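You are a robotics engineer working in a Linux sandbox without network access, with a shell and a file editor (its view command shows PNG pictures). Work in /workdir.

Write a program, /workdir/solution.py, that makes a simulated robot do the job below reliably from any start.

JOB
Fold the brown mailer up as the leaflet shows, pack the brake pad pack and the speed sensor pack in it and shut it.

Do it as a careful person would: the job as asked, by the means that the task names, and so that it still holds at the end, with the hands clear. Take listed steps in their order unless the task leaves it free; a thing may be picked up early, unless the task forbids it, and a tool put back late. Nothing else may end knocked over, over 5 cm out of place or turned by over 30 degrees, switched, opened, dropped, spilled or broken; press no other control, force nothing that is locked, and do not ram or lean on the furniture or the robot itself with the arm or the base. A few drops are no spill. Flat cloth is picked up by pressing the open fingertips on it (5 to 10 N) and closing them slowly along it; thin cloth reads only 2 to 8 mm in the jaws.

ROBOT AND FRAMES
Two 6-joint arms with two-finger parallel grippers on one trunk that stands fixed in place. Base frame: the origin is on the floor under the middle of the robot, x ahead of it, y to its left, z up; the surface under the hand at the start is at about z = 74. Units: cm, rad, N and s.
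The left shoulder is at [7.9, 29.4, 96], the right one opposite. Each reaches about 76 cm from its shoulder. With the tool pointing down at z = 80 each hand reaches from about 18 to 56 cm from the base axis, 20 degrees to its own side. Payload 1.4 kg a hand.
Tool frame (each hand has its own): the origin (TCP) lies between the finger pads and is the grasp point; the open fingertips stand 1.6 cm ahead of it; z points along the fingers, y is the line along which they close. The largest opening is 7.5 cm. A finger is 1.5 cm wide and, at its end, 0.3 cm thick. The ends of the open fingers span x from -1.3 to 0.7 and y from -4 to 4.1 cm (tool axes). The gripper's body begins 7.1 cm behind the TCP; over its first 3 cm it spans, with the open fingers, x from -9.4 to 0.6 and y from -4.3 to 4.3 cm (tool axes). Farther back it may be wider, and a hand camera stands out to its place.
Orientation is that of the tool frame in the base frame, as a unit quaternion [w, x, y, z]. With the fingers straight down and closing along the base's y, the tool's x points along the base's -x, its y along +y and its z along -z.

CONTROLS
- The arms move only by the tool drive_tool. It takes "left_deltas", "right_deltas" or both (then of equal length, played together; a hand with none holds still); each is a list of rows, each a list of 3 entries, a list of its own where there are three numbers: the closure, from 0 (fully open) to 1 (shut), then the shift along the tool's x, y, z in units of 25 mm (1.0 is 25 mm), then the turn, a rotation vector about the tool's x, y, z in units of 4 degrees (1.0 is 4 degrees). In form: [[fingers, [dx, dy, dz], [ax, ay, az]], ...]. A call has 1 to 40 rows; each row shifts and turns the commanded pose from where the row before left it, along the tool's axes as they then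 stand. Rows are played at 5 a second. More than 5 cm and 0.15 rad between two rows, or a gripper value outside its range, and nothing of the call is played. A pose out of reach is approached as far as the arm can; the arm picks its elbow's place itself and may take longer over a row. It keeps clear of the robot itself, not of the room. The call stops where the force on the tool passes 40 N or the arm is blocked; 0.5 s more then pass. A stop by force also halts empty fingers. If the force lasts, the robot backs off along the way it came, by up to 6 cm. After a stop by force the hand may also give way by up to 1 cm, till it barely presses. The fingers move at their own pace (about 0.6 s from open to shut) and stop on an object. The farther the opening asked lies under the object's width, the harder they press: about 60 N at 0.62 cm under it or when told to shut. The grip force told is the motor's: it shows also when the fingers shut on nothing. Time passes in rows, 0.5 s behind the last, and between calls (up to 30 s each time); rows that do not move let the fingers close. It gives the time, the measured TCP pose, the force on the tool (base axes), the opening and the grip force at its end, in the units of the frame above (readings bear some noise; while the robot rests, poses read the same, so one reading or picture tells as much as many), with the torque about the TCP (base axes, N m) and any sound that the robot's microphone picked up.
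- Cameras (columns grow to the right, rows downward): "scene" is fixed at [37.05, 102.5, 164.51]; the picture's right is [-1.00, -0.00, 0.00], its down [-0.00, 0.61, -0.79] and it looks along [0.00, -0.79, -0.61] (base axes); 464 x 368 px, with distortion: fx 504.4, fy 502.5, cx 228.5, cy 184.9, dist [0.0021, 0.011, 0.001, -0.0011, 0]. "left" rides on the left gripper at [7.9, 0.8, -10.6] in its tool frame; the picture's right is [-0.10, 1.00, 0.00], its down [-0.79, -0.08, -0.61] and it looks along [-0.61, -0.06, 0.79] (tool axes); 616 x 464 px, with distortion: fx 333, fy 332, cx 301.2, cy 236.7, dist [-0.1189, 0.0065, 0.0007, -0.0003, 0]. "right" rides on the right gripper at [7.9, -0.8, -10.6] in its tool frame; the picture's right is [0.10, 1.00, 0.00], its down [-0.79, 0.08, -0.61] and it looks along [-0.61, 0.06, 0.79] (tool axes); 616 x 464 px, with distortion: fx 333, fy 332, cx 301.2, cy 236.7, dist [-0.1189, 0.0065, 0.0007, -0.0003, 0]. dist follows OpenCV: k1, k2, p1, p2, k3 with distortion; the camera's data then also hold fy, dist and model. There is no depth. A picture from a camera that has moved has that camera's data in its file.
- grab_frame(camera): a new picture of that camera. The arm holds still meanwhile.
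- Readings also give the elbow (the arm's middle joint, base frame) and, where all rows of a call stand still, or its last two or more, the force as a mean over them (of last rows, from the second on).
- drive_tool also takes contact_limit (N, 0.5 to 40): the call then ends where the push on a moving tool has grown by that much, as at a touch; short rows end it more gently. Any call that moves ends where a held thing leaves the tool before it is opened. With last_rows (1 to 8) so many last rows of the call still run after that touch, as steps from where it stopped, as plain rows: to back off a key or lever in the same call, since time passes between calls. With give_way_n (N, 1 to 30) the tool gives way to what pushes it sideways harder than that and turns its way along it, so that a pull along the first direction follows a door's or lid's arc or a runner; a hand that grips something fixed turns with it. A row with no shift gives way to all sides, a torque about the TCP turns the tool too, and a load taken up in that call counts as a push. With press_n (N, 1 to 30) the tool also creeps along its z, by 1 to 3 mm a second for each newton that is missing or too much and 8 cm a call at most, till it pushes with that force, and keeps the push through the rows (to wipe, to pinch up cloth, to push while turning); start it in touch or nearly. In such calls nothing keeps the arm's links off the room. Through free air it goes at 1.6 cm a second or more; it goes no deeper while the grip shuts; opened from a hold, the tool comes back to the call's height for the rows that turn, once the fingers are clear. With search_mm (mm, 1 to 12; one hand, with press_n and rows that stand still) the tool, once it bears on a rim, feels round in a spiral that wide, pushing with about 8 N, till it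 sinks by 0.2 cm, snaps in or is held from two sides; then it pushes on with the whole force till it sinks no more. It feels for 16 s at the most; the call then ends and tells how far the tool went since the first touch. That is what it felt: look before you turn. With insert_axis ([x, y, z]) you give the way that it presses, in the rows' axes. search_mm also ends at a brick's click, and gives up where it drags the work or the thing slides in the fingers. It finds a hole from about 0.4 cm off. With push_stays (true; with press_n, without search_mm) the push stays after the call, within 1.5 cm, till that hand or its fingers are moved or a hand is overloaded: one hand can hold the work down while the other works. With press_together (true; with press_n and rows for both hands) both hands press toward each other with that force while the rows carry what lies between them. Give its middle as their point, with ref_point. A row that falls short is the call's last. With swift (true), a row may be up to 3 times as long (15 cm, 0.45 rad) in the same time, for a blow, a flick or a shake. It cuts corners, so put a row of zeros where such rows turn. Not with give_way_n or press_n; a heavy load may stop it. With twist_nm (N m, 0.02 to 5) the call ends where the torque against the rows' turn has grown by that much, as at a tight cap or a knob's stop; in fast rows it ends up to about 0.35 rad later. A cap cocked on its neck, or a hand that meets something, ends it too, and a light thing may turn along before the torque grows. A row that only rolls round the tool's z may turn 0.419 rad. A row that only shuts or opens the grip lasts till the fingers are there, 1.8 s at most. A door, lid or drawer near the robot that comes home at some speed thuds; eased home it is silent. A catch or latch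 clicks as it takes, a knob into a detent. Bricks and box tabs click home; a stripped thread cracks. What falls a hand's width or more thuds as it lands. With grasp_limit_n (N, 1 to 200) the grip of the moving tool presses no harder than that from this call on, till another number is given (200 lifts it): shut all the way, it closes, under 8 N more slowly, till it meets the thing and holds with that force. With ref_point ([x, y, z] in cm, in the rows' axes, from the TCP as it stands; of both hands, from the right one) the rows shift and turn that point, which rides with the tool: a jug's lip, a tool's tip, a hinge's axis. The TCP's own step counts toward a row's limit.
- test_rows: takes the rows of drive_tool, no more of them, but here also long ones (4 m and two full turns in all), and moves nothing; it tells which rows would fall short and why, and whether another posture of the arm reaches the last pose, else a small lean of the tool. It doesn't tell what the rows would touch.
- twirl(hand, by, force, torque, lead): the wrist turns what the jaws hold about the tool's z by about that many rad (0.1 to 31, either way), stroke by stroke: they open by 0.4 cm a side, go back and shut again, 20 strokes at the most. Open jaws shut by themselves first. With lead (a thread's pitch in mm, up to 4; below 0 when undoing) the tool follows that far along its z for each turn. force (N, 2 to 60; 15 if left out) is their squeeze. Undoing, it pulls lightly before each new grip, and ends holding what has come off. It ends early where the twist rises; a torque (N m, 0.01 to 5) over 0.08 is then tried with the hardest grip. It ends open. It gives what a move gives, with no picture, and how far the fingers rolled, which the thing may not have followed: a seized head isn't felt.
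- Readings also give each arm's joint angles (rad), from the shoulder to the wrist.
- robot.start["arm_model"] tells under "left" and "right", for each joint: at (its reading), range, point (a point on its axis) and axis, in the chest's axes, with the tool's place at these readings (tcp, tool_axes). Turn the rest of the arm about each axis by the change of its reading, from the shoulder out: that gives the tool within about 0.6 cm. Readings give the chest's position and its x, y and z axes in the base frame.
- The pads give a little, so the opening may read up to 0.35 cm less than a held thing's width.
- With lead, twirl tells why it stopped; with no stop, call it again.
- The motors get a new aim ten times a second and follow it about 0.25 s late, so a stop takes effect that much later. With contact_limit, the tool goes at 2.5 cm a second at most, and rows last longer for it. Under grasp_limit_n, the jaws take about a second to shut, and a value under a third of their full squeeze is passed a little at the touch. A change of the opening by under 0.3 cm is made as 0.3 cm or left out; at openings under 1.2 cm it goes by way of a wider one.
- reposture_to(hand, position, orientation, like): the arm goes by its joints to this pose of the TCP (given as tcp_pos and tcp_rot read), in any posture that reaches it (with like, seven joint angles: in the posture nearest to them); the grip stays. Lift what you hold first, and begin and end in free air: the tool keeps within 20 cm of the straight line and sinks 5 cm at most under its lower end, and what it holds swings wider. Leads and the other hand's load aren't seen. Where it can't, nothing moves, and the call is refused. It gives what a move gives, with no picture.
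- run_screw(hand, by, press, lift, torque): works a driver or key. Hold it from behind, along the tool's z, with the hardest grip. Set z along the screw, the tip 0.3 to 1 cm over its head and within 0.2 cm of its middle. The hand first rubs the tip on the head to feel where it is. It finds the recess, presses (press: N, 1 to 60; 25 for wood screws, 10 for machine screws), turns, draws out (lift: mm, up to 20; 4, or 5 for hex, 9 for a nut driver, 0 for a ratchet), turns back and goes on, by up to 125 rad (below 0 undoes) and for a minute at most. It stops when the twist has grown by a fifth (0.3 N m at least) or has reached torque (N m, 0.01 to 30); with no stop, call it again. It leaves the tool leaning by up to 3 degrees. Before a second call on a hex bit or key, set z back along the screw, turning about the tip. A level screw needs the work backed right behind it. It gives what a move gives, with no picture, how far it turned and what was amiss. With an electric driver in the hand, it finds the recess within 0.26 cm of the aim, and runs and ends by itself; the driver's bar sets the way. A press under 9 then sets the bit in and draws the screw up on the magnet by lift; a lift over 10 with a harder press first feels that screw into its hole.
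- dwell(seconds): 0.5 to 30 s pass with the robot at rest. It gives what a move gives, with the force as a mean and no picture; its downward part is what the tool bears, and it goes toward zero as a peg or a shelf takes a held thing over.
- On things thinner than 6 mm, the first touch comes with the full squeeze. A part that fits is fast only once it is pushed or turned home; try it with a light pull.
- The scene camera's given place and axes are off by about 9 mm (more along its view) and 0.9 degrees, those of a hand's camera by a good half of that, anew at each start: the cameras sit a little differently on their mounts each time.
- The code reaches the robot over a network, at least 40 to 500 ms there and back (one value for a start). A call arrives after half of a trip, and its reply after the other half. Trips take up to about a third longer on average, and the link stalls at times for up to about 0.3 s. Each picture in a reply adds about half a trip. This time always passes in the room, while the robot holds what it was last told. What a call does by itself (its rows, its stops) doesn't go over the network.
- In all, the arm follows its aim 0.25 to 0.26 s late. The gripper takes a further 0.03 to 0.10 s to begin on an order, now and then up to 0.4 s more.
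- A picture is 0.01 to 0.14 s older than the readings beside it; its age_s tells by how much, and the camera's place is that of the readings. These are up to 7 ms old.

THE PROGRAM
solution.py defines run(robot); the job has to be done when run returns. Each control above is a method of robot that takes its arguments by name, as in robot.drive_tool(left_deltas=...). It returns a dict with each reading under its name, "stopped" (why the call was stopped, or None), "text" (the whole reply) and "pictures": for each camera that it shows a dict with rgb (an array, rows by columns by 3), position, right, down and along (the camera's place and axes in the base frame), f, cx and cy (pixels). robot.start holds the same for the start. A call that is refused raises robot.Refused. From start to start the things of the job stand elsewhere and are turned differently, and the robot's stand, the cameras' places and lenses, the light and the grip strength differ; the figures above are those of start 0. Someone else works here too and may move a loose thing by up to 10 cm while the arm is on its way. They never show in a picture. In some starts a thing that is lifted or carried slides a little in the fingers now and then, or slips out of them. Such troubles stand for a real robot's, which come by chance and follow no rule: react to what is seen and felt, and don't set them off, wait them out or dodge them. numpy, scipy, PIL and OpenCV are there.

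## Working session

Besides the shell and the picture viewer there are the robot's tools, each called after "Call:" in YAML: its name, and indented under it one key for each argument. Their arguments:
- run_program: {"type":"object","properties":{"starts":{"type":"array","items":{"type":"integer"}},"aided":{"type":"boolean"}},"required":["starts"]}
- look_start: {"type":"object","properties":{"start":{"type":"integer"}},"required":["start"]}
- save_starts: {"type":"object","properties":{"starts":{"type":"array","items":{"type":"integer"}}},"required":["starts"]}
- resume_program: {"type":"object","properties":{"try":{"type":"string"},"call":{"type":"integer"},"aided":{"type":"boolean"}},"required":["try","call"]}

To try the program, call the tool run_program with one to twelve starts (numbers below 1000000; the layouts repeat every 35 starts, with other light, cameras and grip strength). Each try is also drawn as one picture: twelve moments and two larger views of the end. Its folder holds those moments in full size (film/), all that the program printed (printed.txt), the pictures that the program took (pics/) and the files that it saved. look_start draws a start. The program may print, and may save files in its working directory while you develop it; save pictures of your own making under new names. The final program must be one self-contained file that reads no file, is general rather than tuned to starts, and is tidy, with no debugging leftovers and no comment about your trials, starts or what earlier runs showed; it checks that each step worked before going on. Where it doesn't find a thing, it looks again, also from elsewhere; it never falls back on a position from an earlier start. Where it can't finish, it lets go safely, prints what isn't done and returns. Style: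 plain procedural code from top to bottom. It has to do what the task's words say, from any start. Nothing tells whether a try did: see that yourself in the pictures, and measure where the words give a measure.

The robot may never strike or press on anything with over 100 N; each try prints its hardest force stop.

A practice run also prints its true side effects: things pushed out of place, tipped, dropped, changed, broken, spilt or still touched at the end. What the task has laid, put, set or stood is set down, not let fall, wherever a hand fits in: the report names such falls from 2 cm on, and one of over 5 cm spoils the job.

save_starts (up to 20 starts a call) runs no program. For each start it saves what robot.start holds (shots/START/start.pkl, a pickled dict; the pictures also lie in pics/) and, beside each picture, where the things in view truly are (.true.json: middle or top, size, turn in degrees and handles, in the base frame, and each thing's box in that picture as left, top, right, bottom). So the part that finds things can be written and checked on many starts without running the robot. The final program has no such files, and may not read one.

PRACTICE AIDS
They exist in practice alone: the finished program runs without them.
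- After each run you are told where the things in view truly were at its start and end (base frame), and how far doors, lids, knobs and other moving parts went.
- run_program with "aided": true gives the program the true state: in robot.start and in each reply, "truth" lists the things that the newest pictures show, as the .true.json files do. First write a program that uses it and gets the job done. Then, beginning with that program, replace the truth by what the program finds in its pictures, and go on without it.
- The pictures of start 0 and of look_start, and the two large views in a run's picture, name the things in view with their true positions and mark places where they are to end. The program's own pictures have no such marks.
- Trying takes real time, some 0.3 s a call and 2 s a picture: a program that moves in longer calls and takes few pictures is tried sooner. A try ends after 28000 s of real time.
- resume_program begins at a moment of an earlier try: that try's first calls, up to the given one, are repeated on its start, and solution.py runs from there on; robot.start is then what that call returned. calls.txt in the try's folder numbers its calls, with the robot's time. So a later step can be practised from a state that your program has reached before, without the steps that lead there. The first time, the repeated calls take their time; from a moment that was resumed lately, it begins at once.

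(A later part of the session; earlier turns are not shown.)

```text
truly, parts that move: brown mailer left back ear turns from 90 (shut) to 0 (open) degrees: 0 at the start, -0.1 to 157.5 on the way, 89.5 at the end; brown mailer left lid wing turns from 90 (shut) to 0 (open) degrees: 0 at the start, 0 to 162 on the way, 90.7 at the end; brown mailer left inner wall turns from 90 (shut) to 0 (open) degrees: 0 at the start, 0 to 98.9 on the way, 98 at the end; brown mailer right lid wing turns from 90 (shut) to 0 (open) degrees: 0 at the start, 0 to 162.6 on the way, 91.9 at the end; brown mailer left wall top turns from 90 (shut) to 0 (open) degrees: 0 at the start, 0 to 99.3 on the way, 81.2 at the end; brown mailer tuck flap turns from 90 (shut) to 0 (open) degrees: -0 at the start, -0 to 142.6 on the way, 88.1 at the end; brown mailer left outer wall turns from 90 (shut) to 0 (open) degrees: -0 at the start, -1.4 to 90.5 on the way, 89.6 at the end; brown mailer lid turns from 90 (shut) to 0 (open) degrees: -0 at the start, -3 to 91.5 on the way, 91.4 at the end
set the speed sensor pack aside: the pack has moved

start 2033: the program ran to its end; ended at 1296 s after 643 calls; force stops 0; side effects: none; picture: runs/175_start2033/film.png
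truly, at the start (base frame, cm): brown mailer middle [45.9, -7.3, 74.1], turned 99.0 degrees; brake pad pack middle [37.6, 42.4, 74.8], turned -130.0 degrees; brown mailer inside top [45.5, -7.4, 74.3], turned 99.0 degrees; speed sensor pack middle [32.6, -32.7, 74.8], turned -109.0 degrees; brown mailer right back ear middle [35.8, 2.7, 74.1], turned to 0.0 degrees (shut 90.0, open 0.0); brown mailer lid middle [29.2, -10.0, 74.1], turned to -0.0 degrees (shut 90.0, open 0.0); brown mailer right lid wing middle [27.5, 0.2, 74.1], turned to 0.0 degrees (shut 90.0, open 0.0); brown mailer left lid wing middle [30.7, -20.2, 74.1], turned to 0.0 degrees (shut 90.0, open 0.0); brown mailer back wall middle [37.4, -8.7, 74.1], turned to -0.0 degrees (shut 90.0, open 0.0); brown mailer right inner wall middle [43.0, 11.1, 74.1], turned to 0.0 degrees (shut 90.0, open 0.0); brown mailer right wall top middle [43.5, 7.9, 74.1], turned to 0.0 degrees (shut 90.0, open 0.0); brown mailer right outer wall middle [44.0, 4.8, 74.1], turned to -0.0 degrees (shut 90.0, open 0.0); brown mailer tuck flap middle [21.2, -11.3, 74.1], turned to -0.0 degrees (shut 90.0, open 0.0); brown mailer left back ear middle [39.4, -20.0, 74.1], turned to 0.0 degrees (shut 90.0, open 0.0); brown mailer left outer wall middle [47.8, -19.4, 74.1], turned to -0.0 degrees (shut 90.0, open 0.0); brown mailer right front ear middle [52.4, 5.3, 74.1], turned to -0.0 degrees (shut 90.0, open 0.0)
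truly, at the end (base frame, cm): brown mailer left wall top middle [41.1, 9.3, 80.0], turned to 81.3 degrees (shut 90.0, open 0.0); brown mailer right wall top middle [41.1, -8.8, 80.0], turned to 82.6 degrees (shut 90.0, open 0.0); brown mailer left outer wall middle [41.1, 9.6, 77.1], turned to 89.6 degrees (shut 90.0, open 0.0); brown mailer left lid wing middle [41.1, 8.4, 77.7], turned to 92.5 degrees (shut 90.0, open 0.0); brown mailer left inner wall middle [41.1, 8.9, 77.2], turned to 97.9 degrees (shut 90.0, open 0.0); brown mailer right outer wall middle [41.0, -9.1, 77.1], turned to 89.6 degrees (shut 90.0, open 0.0); brown mailer right lid wing middle [41.1, -7.8, 77.7], turned to 93.0 degrees (shut 90.0, open 0.0); brown mailer lid middle [41.1, 0.3, 79.8], turned to 90.3 degrees (shut 90.0, open 0.0); brown mailer tuck flap middle [35.7, 0.3, 77.1], turned to 89.2 degrees (shut 90.0, open 0.0); brown mailer front wall middle [35.4, 0.3, 77.0], turned to 89.4 degrees (shut 90.0, open 0.0); brown mailer back wall middle [46.7, 0.2, 77.1], turned to 90.9 degrees (shut 90.0, open 0.0)
truly, parts that move: brown mailer right back ear turns from 90 (shut) to 0 (open) degrees: 0 at the start, -0.4 to 147.1 on the way, 89.5 at the end; brown mailer lid turns from 90 (shut) to 0 (open) degrees: -0 at the start, -2.5 to 91.5 on the way, 90.3 at the end; brown mailer right lid wing turns from 90 (shut) to 0 (open) degrees: 0 at the start, 0 to 164 on the way, 93 at the end; brown mailer left lid wing turns from 90 (shut) to 0 (open) degrees: 0 at the start, 0 to 164.6 on the way, 92.5 at the end; brown mailer back wall turns from 90 (shut) to 0 (open) degrees: -0 at the start, -0 to 134.6 on the way, 90.9 at the end; brown mailer right inner wall turns from 90 (shut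) to 0 (open) degrees: 0 at the start, 0 to 110 on the way, 96.6 at the end; brown mailer right wall top turns from 90 (shut) to 0 (open) degrees: 0 at the start, 0 to 99.2 on the way, 82.6 at the end; brown mailer right outer wall turns from 90 (shut) to 0 (open) degrees: -0 at the start, -1 to 90.5 on the way, 89.6 at the end

start 2034: the program ran to its end; ended at 1663 s after 753 calls; force stops 0; side effects: none; picture: runs/175_start2034/film.png
truly, at the start (base frame, cm): brown mailer middle [45.1, -20.3, 74.1], turned 153.0 degrees; brake pad pack middle [61.9, -4.9, 74.8], turned -6.0 degrees; brown mailer inside top [45.0, -20.6, 74.3], turned 153.0 degrees; speed sensor pack middle [31.7, -59.2, 74.8], turned -96.0 degrees; brown mailer right lid wing middle [28.2, -30.8, 74.1], turned to 0.0 degrees (shut 90.0, open 0.0); brown mailer tuck flap middle [33.9, -42.5, 74.1], turned to -0.0 degrees (shut 90.0, open 0.0); brown mailer lid middle [37.5, -35.4, 74.1], turned to -0.0 degrees (shut 90.0, open 0.0); brown mailer right back ear middle [31.1, -22.6, 74.1], turned to 0.0 degrees (shut 90.0, open 0.0); brown mailer back wall middle [41.3, -27.9, 74.1], turned to -0.0 degrees (shut 90.0, open 0.0); brown mailer left lid wing middle [46.7, -40.1, 74.1], turned to 0.0 degrees (shut 90.0, open 0.0); brown mailer right outer wall middle [34.2, -14.7, 74.1], turned to -0.0 degrees (shut 90.0, open 0.0); brown mailer right wall top middle [31.3, -13.3, 74.1], turned to -0.0 degrees (shut 90.0, open 0.0); brown mailer right inner wall middle [28.5, -11.8, 74.1], turned to -0.0 degrees (shut 90.0, open 0.0); brown mailer left back ear middle [51.6, -33.0, 74.1], turned to 0.0 degrees (shut 90.0, open 0.0); brown mailer right front ear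 middle [38.7, -7.6, 74.1], turned to -0.0 degrees (shut 90.0, open 0.0); brown mailer left outer wall middle [56.1, -25.8, 74.1], turned to -0.0 degrees (shut 90.0, open 0.0)
truly, at the end (base frame, cm): brown mailer right wall top middle [42.1, -16.6, 80.0], turned to 82.1 degrees (shut 90.0, open 0.0); brown mailer right lid wing middle [42.2, -15.7, 77.8], turned to 91.7 degrees (shut 90.0, open 0.0); brown mailer right outer wall middle [42.0, -16.9, 77.1], turned to 89.6 degrees (shut 90.0, open 0.0); brown mailer right inner wall middle [42.1, -16.2, 77.2], turned to 97.1 degrees (shut 90.0, open 0.0); brown mailer lid middle [43.1, -7.6, 79.9], turned to 89.8 degrees (shut 90.0, open 0.0); brown mailer left wall top middle [44.1, 1.3, 80.0], turned to 80.5 degrees (shut 90.0, open 0.0); brown mailer tuck flap middle [37.7, -7.0, 77.2], turned to 89.8 degrees (shut 90.0, open 0.0); brown mailer front wall middle [37.4, -7.0, 77.0], turned to 89.4 degrees (shut 90.0, open 0.0); brown mailer back wall middle [48.7, -8.3, 77.1], turned to 90.9 degrees (shut 90.0, open 0.0); brown mailer left outer wall middle [44.1, 1.7, 77.1], turned to 89.6 degrees (shut 90.0, open 0.0); brown mailer left lid wing middle [44.0, 0.5, 77.7], turned to 90.3 degrees (shut 90.0, open 0.0); brown mailer left inner wall middle [44.1, 1.0, 77.2], turned to 98.7 degrees (shut 90.0, open 0.0); leaflet middle [70.9, -52.5, 87.3], turned -142.0 degrees
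truly, parts that move: brown mailer right lid wing turns from 90 (shut) to 0 (open) degrees: 0 at the start, 0 to 161.4 on the way, 91.7 at the end; brown mailer tuck flap turns from 90 (shut) to 0 (open) degrees: -0 at the start, -0 to 135.2 on the way, 89.8 at the end; brown mailer lid turns from 90 (shut) to 0 (open) degrees: -0 at the start, -3.4 to 91.5 on the way, 89.8 at the end; brown mailer right back ear turns from 90 (shut) to 0 (open) degrees: 0 at the start, -0.1 to 153.4 on the way, 89.5 at the end; brown mailer back wall turns from 90 (shut) to 0 (open) degrees: -0 at the start, -0.1 to 135.7 on the way, 90.9 at the end; brown mailer left lid wing turns from 90 (shut) to 0 (open) degrees: 0 at the start, 0 to 159.5 on the way, 90.3 at the end; brown mailer right outer wall turns from 90 (shut) to 0 (open) degrees: -0 at the start, -1.6 to 90.5 on the way, 89.6 at the end; brown mailer right wall top turns from 90 (shut) to 0 (open) degrees: -0 at the start, -0 to 99.1 on the way, 82.1 at the end
```

```bash
cd /workdir && cat runs/175_start2027/printed.txt && wc -l runs/175_start2027/calls.txt && grep -n -i "click" runs/175_start2027/calls.txt | head; sed -n '470,640p' runs/175_start2027/calls.txt | cut -c1-200
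```

```text
lock a side wall: the right hand was held up
Stopped: could not lock a side wall. Not done: fold sides, pack both, fold lid, shut lid.
759 runs/175_start2027/calls.txt
470 904.9 s drive_tool
471 907.0 s drive_tool
472 908.6 s drive_tool
473 910.3 s drive_tool
474 911.9 s drive_tool
475 913.3 s drive_tool
476 915.8 s drive_tool
477 916.6 s drive_tool
478 918.0 s drive_tool
479 919.5 s drive_tool
480 921.1 s drive_tool
481 922.7 s drive_tool
482 924.1 s drive_tool
483 932.2 s drive_tool
484 938.7 s drive_tool
485 938.8 s grab_frame
486 939.0 s grab_frame
487 947.6 s drive_tool
488 947.7 s grab_frame
489 947.9 s grab_frame
490 949.9 s drive_tool
491 950.7 s drive_tool
492 951.5 s drive_tool
493 952.3 s drive_tool
494 953.1 s drive_tool
495 954.8 s drive_tool
496 956.6 s drive_tool
497 964.8 s drive_tool
498 964.9 s grab_frame
499 966.0 s drive_tool
500 966.9 s drive_tool
501 967.7 s drive_tool
502 969.3 s drive_tool
503 971.3 s drive_tool
504 972.7 s drive_tool
505 974.4 s drive_tool
506 976.0 s drive_tool
507 978.9 s drive_tool
508 980.5 s drive_tool
509 982.1 s drive_tool
510 983.5 s drive_tool
511 985.8 s drive_tool
512 987.6 s drive_tool
513 990.9 s drive_tool
514 993.1 s drive_tool
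515 994.9 s drive_tool
516 996.6 s drive_tool
517 998.2 s drive_tool
518 999.6 s drive_tool
519 1002.1 s drive_tool
520 1003.7 s drive_tool
521 1006.1 s drive_tool
522 1007.8 s drive_tool
523 1009.4 s drive_tool
524 1010.8 s drive_tool
525 1013.2 s drive_tool
526 1015.0 s drive_tool
527 1018.2 s drive_tool
528 1019.8 s drive_tool
529 1021.4 s drive_tool
530 1022.9 s drive_tool
531 1025.3 s drive_tool
532 1027.4 s drive_tool
533 1030.0 s drive_tool
534 1032.5 s drive_tool
535 1034.7 s drive_tool
536 1037.1 s drive_tool
537 1039.3 s drive_tool
538 1040.9 s drive_tool
539 1043.6 s drive_tool
540 1045.4 s drive_tool
541 1046.8 s drive_tool
542 1048.5 s drive_tool
543 1050.1 s drive_tool
544 1051.7 s drive_tool
545 1054.2 s drive_tool
546 1055.0 s drive_tool
547 1056.2 s drive_tool
548 1057.6 s drive_tool
549 1059.3 s drive_tool
550 1060.7 s drive_tool
551 1062.3 s drive_tool
552 1070.8 s drive_tool
553 1077.4 s drive_tool
554 1077.5 s grab_frame
555 1077.7 s grab_frame
556 1086.2 s drive_tool
557 1086.3 s grab_frame
558 1086.5 s grab_frame
559 1088.5 s drive_tool
560 1089.3 s drive_tool
561 1090.1 s drive_tool
562 1091.1 s drive_tool
563 1092.0 s drive_tool
564 1093.6 s drive_tool
565 1095.5 s drive_tool
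566 1103.7 s drive_tool
567 1103.8 s grab_frame
568 1105.0 s drive_tool
569 1105.9 s drive_tool
570 1106.9 s drive_tool
571 1107.7 s drive_tool
572 1109.1 s drive_tool
573 1111.2 s drive_tool
574 1112.6 s drive_tool
575 1114.2 s drive_tool
576 1115.8 s drive_tool
577 1118.5 s drive_tool
578 1119.9 s drive_tool
579 1121.5 s drive_tool
580 1122.9 s drive_tool
581 1125.4 s drive_tool
582 1127.0 s drive_tool
583 1129.9 s drive_tool
584 1131.4 s drive_tool
585 1133.0 s drive_tool
586 1134.4 s drive_tool
587 1136.8 s drive_tool
588 1138.3 s drive_tool
589 1140.7 s drive_tool
590 1142.3 s drive_tool
591 1144.0 s drive_tool
592 1145.6 s drive_tool
593 1147.8 s drive_tool
594 1150.0 s drive_tool
595 1153.1 s drive_tool
596 1154.6 s drive_tool
597 1156.3 s drive_tool
598 1157.5 s drive_tool
599 1160.0 s drive_tool
600 1161.4 s drive_tool
601 1163.8 s drive_tool
602 1165.8 s drive_tool
603 1167.7 s drive_tool
604 1169.7 s drive_tool
605 1171.9 s drive_tool
606 1173.9 s drive_tool
607 1176.3 s drive_tool
608 1177.8 s drive_tool
609 1179.5 s drive_tool
610 1180.9 s drive_tool
611 1183.3 s drive_tool
612 1184.2 s drive_tool
613 1185.6 s drive_tool
614 1187.0 s drive_tool
615 1188.7 s drive_tool
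616 1190.1 s drive_tool
617 1191.5 s drive_tool
618 1199.4 s drive_tool
619 1206.0 s drive_tool
620 1206.2 s grab_frame
621 1206.3 s grab_frame
622 1214.8 s drive_tool
623 1214.9 s grab_frame
624 1215.1 s grab_frame
625 1217.1 s drive_tool
626 1218.1 s drive_tool
627 1218.9 s drive_tool
628 1219.8 s drive_tool
629 1220.6 s drive_tool
630 1222.2 s drive_tool
631 1224.6 s drive_tool
632 1226.9 s drive_tool
633 1228.7 s drive_tool
634 1236.7 s drive_tool
635 1236.8 s grab_frame
636 1238.0 s drive_tool
637 1238.8 s drive_tool
638 1239.6 s drive_tool
639 1240.4 s drive_tool
640 1241.2 s drive_tool
```

```bash
cd /workdir && cat src/k_fold.py
```

```text
# ---------------------------------------------------------------- the front and the back wall

LIMIT = 118.0
FRONT_GRIP = [0, -7.8, MID]


def front_lift_way():
    """One pad presses against the front wall's edge and takes it up, about the back crease."""
    inward, gape = np.array([0, 1.0, 0]), 3.2
    edge, across = np.array([0, -11.37, 0]), inward * np.cos(0.2) + UP * np.sin(0.2)
    pad, more = edge + gape / 2 * across, dict(opening=gape, grip=ALL, under=("back", "base"), folds=FLAT)
    way = [stop(pad - 0.9 * inward + 3 * UP, **more), stop(pad - 0.6 * inward + 0.7 * UP, exact=0.12, **more),
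           stop(pad - 0.6 * inward, step=0.3, **more), stop(pad - 0.6 * inward, force=-6 * UP, pause=0.2, **more),
           stop(pad, force=6 * inward - 4 * UP, step=0.2, pause=0.5, **more), stop(pad, force=12 * inward - 3 * UP, pause=0.5, **more)]
    for angle, push, lift in ((4, 12, 0.5), (8, 12, 1), (13, 12, 1.6), (20, 12, 2), (30, 12, 2), (41, 12, 2), (52, 12, 2),
                              (40, 6, 1), (28, 0, 0)):
        more["folds"], force = dict(FLAT, base=angle, back=angle, front=4.3 * lift), turn("x", -angle) @ [0, push, lift]
        way.append(stop(on_panel("front", edge, more["folds"]) + pad - edge, force=force, step=0.4 + angle / 80, **more))
        if push == 12:
            way[-1].update(pause=0.2, near=2.0)
    way.append(stop(way[-1]["tip"] - 2 * inward + UP, **more))
    return way, straddles(across, range(-30, 31, 10))


def on_front(base, back, front, down=0.0, ahead=0.0, inward=0.0):
    """The stop of a hand that grips the front wall; it pushes down, round the back crease, and toward that crease."""
    return riding("front", FRONT_GRIP, {"base": base, "back": back, "front": front}, force=turn("x", -base) @ [0, inward, ahead] - down * UP,
                  grip=ALL, under=("back", "base"), step=1.2)


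def walls_way(raised):
    """The raised front wall is gripped, swung over the back crease and back, and then folded over its own."""
    R, folds = turn("x", -max(35, raised)), {"base": raised, "back": raised, "front": 0.0}
    middle = on_panel("front", [0, -9.6, MID], dict(FLAT, **folds))
    more = dict(opening=5.0, under=("back", "base"), folds=folds)
    reach = [stop(middle - 4 * R[:, 1], R, **more), stop(middle + 1.8 * R[:, 1], R, exact=0.15, grip=ALL, **more)]
    reach.append(dict(reach[-1], opening=0.0, rows=4, exact=0, pause=0.2))
    held = [on_front(a, a, f, 0, 1.5 + a / 40, 3 + a / 8) for a, f in ((20, 15), (40, 5), (60, 0), (76, 0)) if a > raised - 8]
    held = [dict(s, step=0.8) for s in held + [on_front(88, 88, 0, 15, 4.5)]]
    swing = [on_front(a, a, f, 15, push) for a, f, push in ((97, 5, 2), (108, 8, -1), (LIMIT, 8, -4))]
    swing += [on_front(100, 100, 0, 8), on_front(82, 82, 0, 4), on_front(66, 66, 0, 2), on_front(45, 66, 5), on_front(22, 66, 20),
              on_front(0, 66, 45, 4)] + [on_front(0, 66, a, 6) for a in (70, 95, LIMIT)]
    swing[2]["pause"] = swing[-1]["pause"] = 1.5
    return reach + held, swing + [on_front(0, 66, 92, 4), on_front(0, 66, 68)]


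def plan_walls():
    """The plans for the swing, with the hand that holds the back wall down, and for the first lift; or None."""
    (lift, straddling), (held, swing) = front_lift_way(), walls_way(max(S["folds"]["base"], 18))
    plan = best_plan(held + swing, shifted(grips([0, 1], range(-40, 41, 10)), [(x, 0, 0, abs(x) / 30) for x in (-3, 0, 3)]),
                     holding_way(held), holds([(x, y, 0, abs(abs(x) - 3) / 30) for x in (-5, -3, 3, 5) for y in (8.4, 9.2)]))
    first = plan and best_plan(lift, shifted(straddling, [(plan["other"]["shift"][0], 0, 0, 0)]), holding_way(lift),
                               [(plan["other"]["axes"], 0, plan["other"]["shift"])], hands=[plan["hand"]])
    return first and (plan, first)


def raise_walls():
    plans = plan_walls()
    if not plans:
        return carry_box(S["first"]) if S["folds"]["base"] > 25 else drag_blank(S["first"])
    plan, first = plans
    dev_plan(plan)
    hand, lift = plan["hand"], front_lift_way()[0]
    press(plan["other"], 20)
    S["folds"]["base"] = S["folds"]["back"]
    for _ in range(4):
        if S["folds"]["base"] <= 9:
            approach(first, lift[0])
            if not move(hand, in_room(first, lift[1:])):
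                let_go(hand, 3.3)
            S["folds"].update(base=18, back=18)
        travel(hand, in_room(plan, walls_way(S["folds"]["base"])[0])[0])
        if not observe({("base", "back"): range(0, 61, 3)}, 0.5):
            raise Hitch("the mailer is not where it was")
        if S["folds"]["base"] > 9:
            break
    else:
        raise Hitch("the front wall's edge does not come up")
    held, swing = walls_way(S["folds"]["base"])
    go(plan, held)
    S["folds"].update(held[-1]["folds"])
    let_go(OTHER[hand])
    withdraw([OTHER[hand]], fully=True)
    S["folds"].update(swing[-1]["folds"])
    go(plan, swing)
    let_go(hand, 4)


def over_front(front, height, **more):
    return riding("front", [0, FRONT_GRIP[1] - height, MID], {"front": front}, grip=("front",), sway=0.0, **more)


def gripping_front(height=0.0):
    front = S["folds"]["front"]
    return [over_front(front, height + 6, opening=4), over_front(front, height, opening=4, exact=0.15), over_front(front, height, rows=4, pause=0.2)]


def carry_box(goal):
    """Takes the front wall and slides the mailer toward a pose, as far as one grip allows."""
    release()
    front, high = S["folds"]["front"], 1.0 * rolled(-1)
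    options = shifted(grips([0, 1], range(-60, 61, 10)), [(x, 0, 0, abs(x) / 30) for x in (-4, 0, 4)])
    plans = []
    for share in (1, 0.7, 0.5, 0.3):
        poses = passage(share * change_to(goal), 7)
        way = [over_front(front, high + 0.3, box=pose) for pose in poses[1:]] + [over_front(front, high, box=poses[-1], exact=0.15)]
        way += [over_front(front, high, box=poses[-1], opening=4, pause=0.2), over_front(front, high + 6, box=poses[-1], opening=4)]
        plan = best_plan(gripping_front(high) + way, options)
        plans += [(min(plan["score"], 0.3) + share / 5, plan, way)] if plan else []
    if not plans:
        raise Hitch("no hand reaches the front wall")
    _, plan, way = max(plans, key=lambda entry: entry[0])
    dev_plan(plan)
    follow(plan, gripping_front(high))
    S["box"] = way[-1]["box"]
    go(plan, way)


def pushing(name, spot, angle, force=0.0, **more):
    """The stop of a closed fingertip on a panel's outer face."""
    s = riding(name, np.r_[spot, -0.35], {name: angle})
    return stop(s["tip"], force=force * s["R"][:, 2], folds={name: angle}, touch=(name,), **dict(dict(step=1.2), **more))


def overbend_front(side):
    """A fingertip presses the front wall far over, so that it springs back upright."""
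    now, spot, out = S["folds"]["front"], [5.0 * side, -9.9], np.array([0, -1.0, 0])
    first, lead = pushing("front", spot, now)["tip"], {"front": max(now, 70)}
    way = [stop(first + 5 * out + 3 * UP, folds=lead), stop(first + 1.2 * out, folds=lead, touch=("front",))]
    way += [pushing("front", spot, a, f, step=0.8, exact=0.3, mend=2.5) for a, f in ((80, 0.5), (100, 1.5), (118, 2.5), (134, 3.5))]
    way += [pushing("front", spot, 150, 5, step=0.8, exact=0.2, mend=2.5), pushing("front", spot, 150, 5, pause=2)]
    way += [pushing("front", spot, a) for a in (135, 115, 98, 84)]
    way.append(stop(way[-1]["tip"] + 5 * out + 2 * UP, folds={"front": 85}))
    spots = [(side * x, y, 0, abs(x - 12) / 30) for x in (8, 12, 14, 17) for y in (0, 3.5)]
    under = [dict(s, under=["base"] + [panel + mark for panel in ("outer", "top", "inner") for mark in "+-"]) for s in way]
    plan = choose([dict(s, sway=0.0) for s in way], pokes(-out, range(-60, 61, 20), (25, 35, 45, 55), 40), holding_way(under), holds(spots))
    press(plan["other"], 22)
    follow(plan, way)
    S["folds"].update({"front": 85, "front ear+": -8, "front ear-": -8})
    let_go(plan["other"]["hand"])


# ---------------------------------------------------------------- the ears and the side walls

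UPRIGHT = 88.0


def hold_stop(front=UPRIGHT, down=12.0, **more):
    return over_front(front, 0, force=-down * UP, **more)


def release():
    """The hand that holds the front wall lets it spring back gently and goes away."""
    hold = S.pop("hold", None)
    if hold:
        rest = hold["rest"]
        go(hold, [hold_stop(rest + 2, 0), over_front(rest + 2, 0, opening=4, pause=0.2), over_front(rest, 6, opening=4)])
        S["folds"]["front"] = rest
    withdraw()


def while_held(way, options, side):
    """Plans a way for one hand while the other holds the front wall upright, and has it take that hold."""
    hold, holding = S.get("hold"), [dict(hold_stop(), folds=s.get("folds", {})) for s in way]
    plan = hold and best_plan(way, options, holding, [(hold["axes"], 0, hold["shift"])], hands=[OTHER[hold["hand"]]])
    if plan and plan["score"] > 0.15:
        dev_plan(plan)
        return plan
    release()
    rest = S["folds"]["front"]
    choices = shifted(grips([0, 1], range(-40, 41, 10), -25 * side), [(-side * x, 0, 0, (6 - x) / 20) for x in (6, 3)])
    plan = choose(way, options, holding + gripping_front(), choices)
    follow(plan["other"], gripping_front() + [hold_stop(rest), hold_stop()])
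    S["hold"] = dict(plan["other"], rest=rest)
    S["folds"]["front"] = UPRIGHT
    return plan


def fold_ear(name):
    """A fingertip pushes an ear round into the box, so far that it springs back square."""
    side, end = (1 if "+" in name else -1), (1 if "back" in name else -1)
    now, spot = S["folds"][name], [12.6 * side, end * (8.5 + np.clip((65 - S["folds"][name.split()[0]]) / 18, 0, 1.2))]

    def at(angle, force=0.0, **more):
        s = pushing(name, spot, angle, force * (0.3 + angle / 230))
        return dict(s, R=turn("z", -side * end * 0.25 * (angle - 90)), **more)

    behind, away = at(now - 38, folds={}, touch=()), np.array([side, 0.4 * end, 0.7])
    way = [dict(behind, tip=behind["tip"] + d * away) for d in (6, 3, 0)] + [at(a, 2.2 + 0.4 * end) for a in np.linspace(now + 10, 160 + 4 * end, 7)]
    way[3]["grip"] = way[4]["grip"] = (name,)
    way[-1]["pause"] = 2.0
    way += [at(125), at(100), at(78, folds={name: 90})]
    way.append(dict(way[-1], tip=way[-1]["tip"] + [5 * side, 0, 4]))
    follow(while_held(way, pokes([-side, 0], range(-50, 51, 10), (25, 35, 45, 55), 40, 15), side), way)
    S["folds"][name] = 90


def flap_stop(side, x, z, tilt, opening, angles, push=(0, 0), **more):
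    """A stop, by its outer fingertip, of a hand that leans out over a side flap and closes across it."""
    R, names = turn("y", tilt * side), [name + MARK[side] for name in ("outer", "top", "inner")]
    folds = dict(zip(names, angles))
    for ear in ("front ear" + MARK[side], "back ear" + MARK[side]):
        folds[ear] = max(S["folds"][ear], angles[0])
        if angles[0] > 80:
            names.append(ear)
    return stop([x * side, 0, z] - R[:, 0] * side * opening / 2, R, opening, [push[0] * side, 0, push[1]], folds=folds, grip=names, **more)


def raise_side(side):
    """The box is lifted for a finger to get under a side flap, which it then swings up."""
    def wedge(x, z, angle, force=0.0, **more):
        a = np.radians(angle)
        return flap_stop(side, x, z, 52, 0, (angle, 0, 0), push=(-force * np.sin(a), force * np.cos(a)), **more)

    under = [wedge(26, 4, 0), wedge(23, 1.2, 0), wedge(18.8, 1.2, 0, exact=0.3)]
    swing = [wedge(*at, step=1) for at in ((17, 3.2, 35, 2), (14.5, 4, 52, 3), (12, 4.4, 66, 4))]
    swing += [wedge(10.2, 4.6, 83, 5, step=1, pause=2), wedge(12, 4.4, 66), wedge(15, 4, 52), wedge(23, 5, 50)]
    plan = while_held(under + swing, straddles([1, 0, 0], range(-40, 41, 10)), side)
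    follow(plan, under[:2])
    go(S["hold"], [hold_stop(down=0), hold_stop(down=0, box=np.r_[S["box"], 4.5])])
    go(plan, under[2:])
    go(S["hold"], [hold_stop(down=0, exact=0.15), hold_stop()])
    go(plan, swing)
    S["folds"]["outer" + MARK[side]] = 45


def on_ear(side, back, out=0.0, down=0.0, **more):
    name = "back ear" + MARK[side]
    return riding(name, [side * (11.2 + out), 7.9 + out, MID], {"back": back}, force=[0, 0, -down, 0, -0.035 * side * down, 0],
                  grip=(name,), sway=0.03, **more)


def on_wall(side, out=0.0, down=0.0, **more):
    names = [name + MARK[side] for name in ("outer", "top", "inner", "front ear", "back ear")]
    return stop([8.98 * side, -0.5 * out, 3 + out], force=[0, 0, -down, 0, -0.02 * side * down, 0], grip=names, sway=0.03, **more)


def rolled(side):
    return S["folds"]["top" + MARK[side]] + S["folds"]["inner" + MARK[side]] > 165 and S["folds"]["outer" + MARK[side]] > 83


def squeezing(side, z, opening, down=0.0):
    return flap_stop(side, 9.4, z, 0, opening, (90, 85, 95), push=(-1.5, -down), step=0.3, pause=0.4, near=3.0)


def leading(side, angle, opening, push=0.0):
    """The inner fingertip stays on one spot of a side flap while it swings up."""
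    a, tilt = np.radians(angle), np.radians(58)
    x, z = 9.45 + 9.8 * np.cos(a) + opening * np.cos(tilt), 9.8 * np.sin(a) - opening * np.sin(tilt)
    folds = [max(angle + 8, S["folds"]["outer" + MARK[side]])] + [S["folds"][name + MARK[side]] for name in ("top", "inner")]
    return flap_stop(side, x, z, 58, opening, folds, push=(-push, 0), step=0.8)


def seat_tabs(plan, side):
    """The rolled wall is stroked downward under a light pinch, until its tabs click into their slots."""
    for gap, first in ((1.0, 1.0), (0.92, 0.5), (0.9, 0.9), (1.0, 0.5), (0.85, 0.85), (0.95, 0.95)):
        for way in ([(3.0, first, 0)], [(0.9, gap, 4)], [(0.9, gap, 8)], [(1.1, gap, 0), (1.1, 1.4, 0), (3.0, 1.4, 0)]):
            if not S["clicks"]:
                go(plan, [squeezing(side, *at) for at in way])
    let_go(plan["hand"], 3.0)


def astride_wall():
    return shifted(straddles([1, 0, 0], range(-45, 46, 5), 40), [(0, y, 0, (0.5 - y) / 15) for y in (0.5, 0, -1)])


def steady_across(side, way, options):
    """Plans a way at one side wall while the other hand holds the box by the far side, and has it take that hold."""
    back = S["folds"]["back"]
    if rolled(-side):
        reach = [on_wall(-side, 6, opening=4), on_wall(-side, opening=4, exact=0.15), on_wall(-side, rows=4, pause=0.2)]
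        held, choices = [on_wall(-side, down=14)] * 2, astride_wall()
    else:
        reach = [on_ear(-side, back, 5.5, opening=3), on_ear(-side, back, opening=3, exact=0.15), on_ear(-side, back, rows=4, pause=0.2)]
        held = [on_ear(-side, angle, down=down) for angle, down in ((back, 6), (max(back, 79), 12), (87, 12))]
        choices = shifted(grips([0, -1], [side * p for p in range(25, 61, 5)], side * 30), [(0, 0, 0, 0)])
    plan = choose([dict(s, folds=dict(s["folds"], back=max(back, 88))) for s in way], options, held[-1:] * len(way) + reach, choices)
    follow(plan["other"], reach + held[:-1])
    S["folds"].update(held[-2].get("folds", {}))
    return plan, held[-1:]


def roll_side(side):
    """One finger pushes the outer wall upright while the other takes the inner wall over its top and down."""
    release()
    flap = [name + MARK[side] for name in ("outer", "top", "inner")]
    if rolled(side):
        lead = [flap_stop(side, 11.1, z, 0, 4.5, (90, 85, 95), exact=exact) for z, exact in ((9, 0), (7, 0.2))]
        roll = [flap_stop(side, 11.1, 3.0, 0, 4.5, (90, 85, 95), step=1, near=2.0)]
    else:
        first = leading(side, S["folds"][flap[0]] - 17, 2.0)
        lead = [dict(first, tip=first["tip"] + np.array([3 * side, 0, 1]) * (1.2 if any(map(hemmed_in, HANDS)) else 2)), first]
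        lead += [leading(side, *at) for at in ((45, 4, 0.5), (60, 5.5, 1), (75, 6.6, 1.5), (88, 7.2, 2)) if at[0] > S["folds"][flap[0]] - 10]
        roll = [flap_stop(side, x, z, tilt, w, angles, push=(-f, -d), step=0.8, exact=0.3, mend=2.0, near=3.0) for x, z, tilt, w, angles, f, d in (
            (11.3, 3.3, 58, 7, (90, 20, 12), 1, 0), (9.7, 3.0, 57, 6.5, (90, 35, 20), 1.5, 0.5), (9.6, 3.0, 45, 5.8, (90, 60, 20), 2, 1),
            (9.6, 3.0, 32, 5.1, (90, 85, 20), 2.5, 1), (9.55, 2.8, 16, 4.3, (90, 95, 35), 2.5, 1), (9.5, 2.3, 2, 3.3, (90, 95, 55), 2.5, 1))]
    plan, upright = steady_across(side, lead + roll + [squeezing(side, 1.5, 1.7, 12)], astride_wall())
    follow(plan, lead)
    go(plan["other"], upright)
    go(plan, roll)
    S["clicks"] = 0
    go(plan, [squeezing(side, z, w, down) for z, w, down in ((2.4, 2.5, 0), (2.7, 1.9, -2), (3.0, 1.4, -3))])
    seat_tabs(plan, side)
    let_go(plan["other"]["hand"], 3.5)
    S["folds"].update(zip(flap, (90, 82, 98) if S["clicks"] else (55, 50, 40)), back=87)
```

View /workdir/runs/175_start2027/film.png

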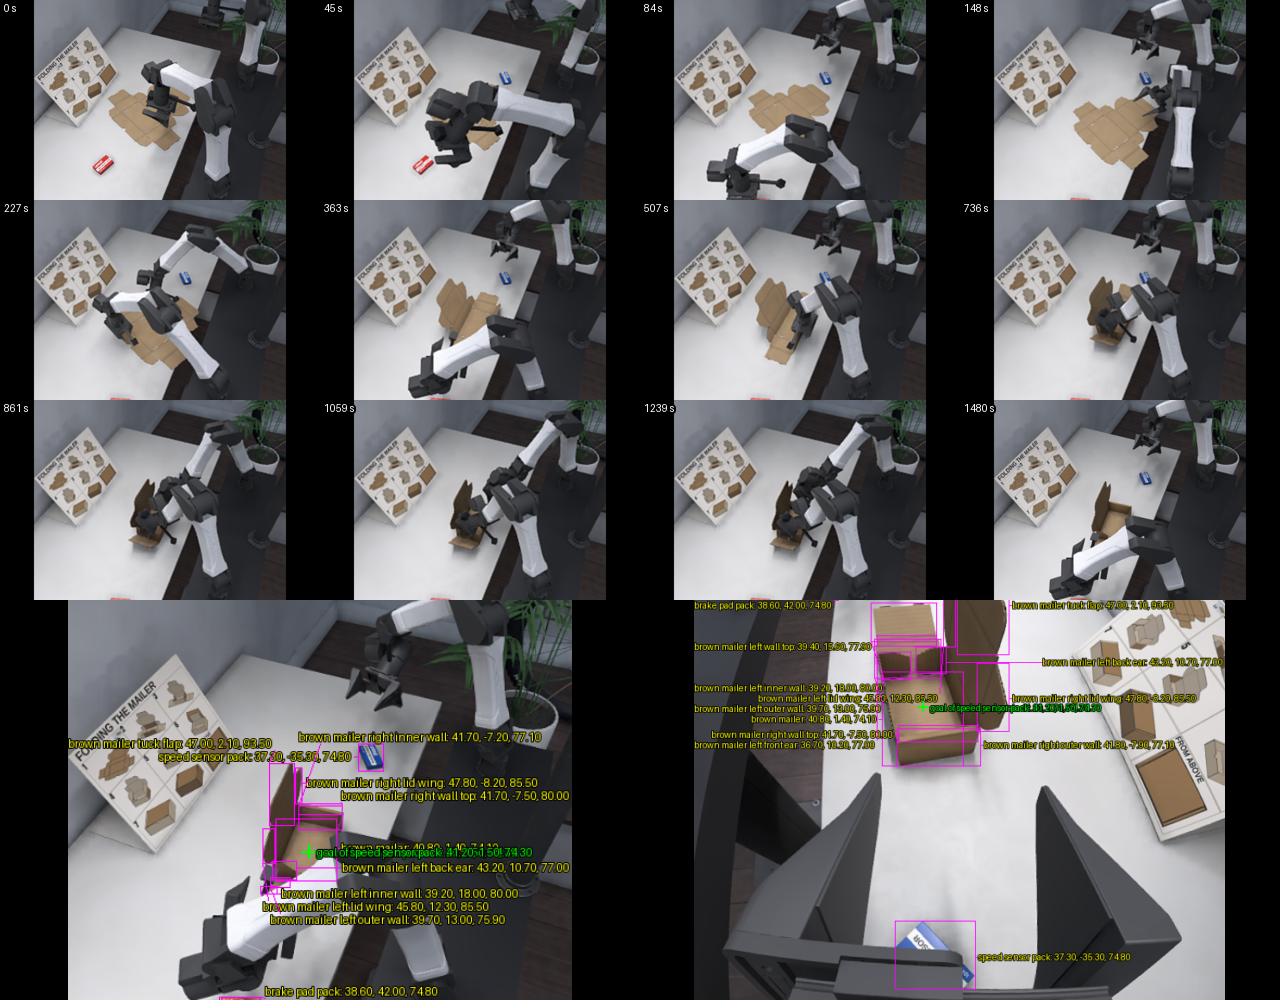

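```bash
cd /workdir && grep -n "clicks" src/*.py && cat src/x_dev.py && cat mk.sh exp_full.py && ls runs | grep -E "^1(6|7)[0-2]_" | tr '\n' ' '
```

```text
src/a_arm.py:156:    S["clicks"] += str(reply.get("heard")).count("click")
src/a_arm.py:174:    S.update(robot=robot, box=np.array([200.0, 0, 0]), home=np.array([43.0, 0, -90]), folds=dict(FLAT), packs={}, clicks=0, fixed={}, attempt=0,
src/k_fold.py:260:            if not S["clicks"]:
src/k_fold.py:303:    S["clicks"] = 0
src/k_fold.py:307:    S["folds"].update(zip(flap, (90, 82, 98) if S["clicks"] else (55, 50, 40)), back=87)
src/m_job.py:61:    S["clicks"] = 0
src/m_job.py:62:    achieve("lock a side wall", lambda: S["clicks"] and rolled(side), step,


import pickle, time, copy
np.set_printoptions(precision=1, suppress=True, linewidth=200)
NAMES={'front wall':'front','back wall':'back','lid':'lid','tuck flap':'tuck'}
for w,m in (('right','+'),('left','-')):
    NAMES.update({w+' front ear':'front ear'+m,w+' back ear':'back ear'+m,w+' lid wing':'wing'+m,w+' outer wall':'outer'+m,w+' wall top':'top'+m,w+' inner wall':'inner'+m})
DEV={'log':None,'adopt':False,'scene':False,'n':0}
def say(*a):
    line=' '.join(str(x) for x in ('t%.0f'%S['reply']['t'],)+a)
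    if DEV['log']: DEV['log'].write(line+'\n'); DEV['log'].flush()
    else: print(line)
def dev_reply(reply):
    if DEV['log']:
        with open('trace.pkl','ab') as f: pickle.dump(dict(n=S['robot'].n,t=reply['t'],stopped=reply['stopped'],box=S['box'].copy(),**{h:dict(q=S[h]['q'].copy(),aim=S[h]['aim'].copy(),tip=to_mailer(pose_of(h)[0]),want=S[h]['force'].copy(),F=np.array(reply[h+'_wrist_force']),M=np.array(reply[h+'_ft_torque']),op=S[h]['opening'],asked=S[h]['asked'],sq=S[h]['squeeze']) for h in HANDS}),f)
    if reply['stopped'] or 'out of reach' in reply['text']:
        say('STOP',(reply['stopped'] or '').split(';')[0][11:90],[l[-110:] for l in reply['text'].split('\n') if 'reach' in l] or '')
        if 'left the tool' not in (reply['stopped'] or ''):
            h='left' if 'left hand' in (reply['stopped'] or '') else 'right'
            say('  at',h,pose_of(h)[0],to_mailer(pose_of(h)[0]),'q',S[h]['q'],'F',np.array(reply[h+'_wrist_force']),'want',S[h]['force'][:3],(reply['stopped'] or '')[85:300])
    if reply.get('heard'): say('HEARD',reply['heard'])
def ang(R): return 'tilt%.0f az%.0f'%(np.degrees(np.arccos(np.clip(-R[2,2],-1,1))),np.degrees(np.arctan2(R[1,2],R[0,2])))
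def dev_plan(p):
    o=p.get('other')
    if 'reply' in S: say('plan',p['hand'],'%.2f'%p['score'],p['shift'],ang(p['axes']),'| %s %s'%(o['shift'],ang(o['axes'])) if o and 'axes' in o else '')
def dev_lack(l): DEV['lack']=l
def dev_travel(hand,n):
    if DEV['lack']>0: say('travel',hand,n,'%.2f'%-DEV['lack'])
def dev_miss(h,goal,miss):
    e=np.linalg.norm(pose_of(h)[0]-goal['tip']); DEV.setdefault('miss',[]).append(e)
    if e>1.3 or S.get('misses'): say('miss',h[0],'%.2f'%e,(miss*1e3).round(),np.degrees(S[h]['q']).round())
def dev_note(*a): say(*a)
def dev_step(what): mark(what)
def read_truth(r):
    return {t['name'].replace('brown mailer ','').replace('brown mailer','base'):t for t in r.get('truth') or []}
def rep(h,tag=''):
    o,B=box_frame(S['box']); a=S[h]
    say(tag,h[0],'tip',to_mailer(pose_of(h)[0]),'F',B.T@S['reply'][h+'_wrist_force'],'op',a['opening'],a['squeeze'])
_settle=settle
def settle(h,goal,*a,**k):
    if S.get('verbose',0)>1 and S.get('only',h)==h: say('   before settle',to_mailer(pose_of(h)[0])-to_mailer(goal['tip']))
    _settle(h,goal,*a,**k)
def dev_stop(h,goal):
    if S.get('verbose') and S.get('only',h)==h:
        rep(h,'%s'%to_mailer(goal['tip']))
        if (S['verbose']>2 or S.get('cam')) and (goal.get('touch') or goal.get('grip')): peek(cams=S.get('cam',(h,)))
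class Counted:
    def __init__(s,robot,n=0): s.r=robot; s.last=robot.start; s.n=n; s.start=robot.start; s.Refused=robot.Refused
    def __getattr__(s,name):
        def call(**k):
            s.n+=1
            s.last=getattr(s.r,name)(**k)
            return s.last
        return call
def snapshot(): return copy.deepcopy({k:v for k,v in S.items() if k not in('robot','reply')})
def mark(tag):
    say('MARK',tag,'call',S['robot'].n)
    pickle.dump(snapshot(),open('state_%d.pkl'%S['robot'].n,'wb'))
def run_dir(run):
    import glob
    return glob.glob('/workdir/runs/%s'%(run if isinstance(run,str) else '%03d_*'%run))[0]
def resume(robot,run,call):
    S.clear(); S.update(pickle.load(open(run_dir(run)+'/state_%d.pkl'%call,'rb')))
    S['robot']=Counted(robot,call); S['reply']=dict(robot.start); S.setdefault('fixed',{}); [S[h].setdefault('bumps',[]) for h in HANDS]; S['attempt']=0; S['verbose']=0; S.pop('only',0); S.pop('cam',0); DEV['log']=open('log.txt','w')
    old={h:S[h]['q'].copy() for h in HANDS}; wait(0.5)
    if max(np.abs(old[h]-S[h]['q']).max() for h in HANDS)>.015: say('REPLAY DIFFERS',[(S[h]['q']-old[h])*1e3 for h in HANDS])
def begin(robot):
    set_up(Counted(robot)); DEV['log']=open('log.txt','w')
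CENTRES={'base':(0,0),'lid':(0,16.94),'tuck':(0,24.97),'back':(0,8.55),'front':(0,-8.5)}
for s_,m in ((1,'+'),(-1,'-')): CENTRES.update({n+m:(s_*x,y) for n,(x,y) in {'wing':(10.31,17.04),'front ear':(11.47,-8.42),'back ear':(11.47,8.45),'outer':(12.22,0),'top':(15.46,0),'inner':(18.57,0)}.items()})
def true_state(T,folds,box):
    folds=dict(folds); known={NAMES[n]:t['now'] for n,t in T.items() if n in NAMES}; folds.update(known)
    pts={NAMES.get(n,n):np.array(t['centre']) for n,t in T.items() if n in NAMES or n=='base'}
    free=[n for n in folds if n not in known]; x0=np.array([folds[n] for n in free])
    if 'base' in T: box=np.r_[T['base']['centre'][:2],box[2]+wrap(T['base']['yaw']-box[2])]
    def res(x):
        o,B=box_frame(x[:3]); pl=folded(dict(folds,**dict(zip(free,x[3:]))))
        return np.concatenate([o+B@(pl[n][0]@np.r_[CENTRES[n],MID]+pl[n][1])-p for n,p in pts.items()]+[(x[3:]-x0)*.002,(x[:3]-box)*.002])
    r=least_squares(res,np.r_[box,x0]); folds.update(zip(free,r.x[3:]))
    if abs(folds['base'])<.8: folds['base']=0.
    return r.x[:3],folds,np.abs(r.fun).max()
def short(n): return n.replace('front ear','fe').replace('back ear','be')
def show(folds): return ' '.join('%s=%.0f'%(short(n),a) for n,a in folds.items() if abs(a)>1.5)
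def peek(tag='',cams=('scene',),quiet=False):
    T={}
    for c in cams: T.update(read_truth(S['robot'].grab_frame(camera=c)))
    box,folds,e=true_state(T,S['folds'],S['box'])
    if not quiet: say('  TRUE',tag,box,show({n+'?'*(n!='base' and n not in [NAMES.get(k) for k in T]):a for n,a in folds.items() if tag or abs(a-S.get('shown',FLAT)[n])>1.5}))
    if not quiet: S['shown']={n:a if tag or abs(a-S.get('shown',FLAT)[n])>1.5 else S.get('shown',FLAT)[n] for n,a in folds.items()}
    return box,folds
_view_of=view_of
def view_of(hand,picture):
    raw=dict(hand=hand,picture=dict(picture,rgb=cv2.imencode('.png',np.asarray(picture['rgb']))[1]),arms={h:{k:S[h][k] for k in('q','lag','opening')} for h in HANDS},truth=getattr(S['robot'],'last',{}).get('truth'),t=S['reply']['t'],call=S['robot'].n)
    v=_view_of(hand,picture); v['raw']=raw; return v
def cook(raw):
    for h in HANDS: S[h].update(raw['arms'][h])
    v=_view_of(raw['hand'],dict(raw['picture'],rgb=cv2.imdecode(raw['picture']['rgb'],1))); v['raw']=raw; return v
def compare(T,worked=()):
    if not T: return ''
    box,folds,e=true_state(T,S['folds'],S['box']); known=[NAMES[n] for n in T if n in NAMES]+['base']; wk=[n for k in worked or () for n in np.atleast_1d(k)]
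    d=S['box']-box; d[2]=wrap(d[2])
    return 'err%s %s'%(d,' '.join('%s=%.0f/%.0f'%(short(n),S['folds'][n],folds[n]) for n in known if abs(S['folds'][n]-folds[n])>3 or n in wk and len(wk)<5))
_track=track
def track(views,worked=None,stir=1.0):
    before=snapshot(); t0=time.process_time(); ok=_track(views,worked,stir); T={}
    for v in views: T.update(read_truth(v['raw']))
    if DEV['scene']: T.update(read_truth(S['robot'].grab_frame(camera='scene')))
    if DEV['log']:
        for k in ('inside','apart'): before.pop(k)
        pickle.dump(dict(S=before,raws=[v['raw'] for v in views],worked=worked,stir=stir,T=T),open('obs_%04d.pkl'%S['robot'].n,'wb'))
    say(' obs%d'%S['robot'].n,''.join(v['hand'][0] for v in views),'%.2f'%S['share'],'' if ok else 'LOST',S['box'],compare(T,worked) or ' '.join('%s=%.0f'%(short(n),S['folds'][n]) for k in worked or () for n in np.atleast_1d(k)),'cpu%.0f'%(time.process_time()-t0) if time.process_time()-t0>2 else '')
    return ok
_note_pack=note_pack
def note_pack(name,views):
    ok=_note_pack(name,views); T={}
    for v in views: T.update(read_truth(v['raw']))
    p=S['packs'].get(name)
    say(' pack',name[:5],(p['at'],round(p['yaw']),p['size'][2],round(p['miss'],2)) if ok else 'LOST',(T[name]['centre'],T[name]['yaw']) if name in T else '')
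    return ok
def stages(first,last=99):
    try:
        for st in STAGES[first:last+1]:
            st(); say('DONE',st.__name__,show(S['folds'])); mark(st.__name__)
    except Hitch as e:
        say('GAVE UP',e); print('GAVE UP',e); hands_off()
    withdraw()
_print=print
def print(*a):
    _print(*a)
    if DEV['log']: say('!',*a)
def dev_share(s): S['share']=s
def dev_slack(reply):
    if not reply['stopped']: say('STOP SLACK',reply['text'][:600].replace('\n',' | '))
cd /workdir; cat src/[a-w]_*.py src/x_dev.py ${1:-exp.py} > solution.py
def run(robot):
    begin(robot); stages(0); wait(10); peek('end',('left','right'))
160_start43 162_start43 170_start64 171_start208 171_start72 171_start73 171_start74 171_start75 171_start77 171_start79 171_start80 171_start81 172_start201 172_start208 172_start243 172_start82 172_start84 172_start85 172_start86 172_start87 172_start88 
```

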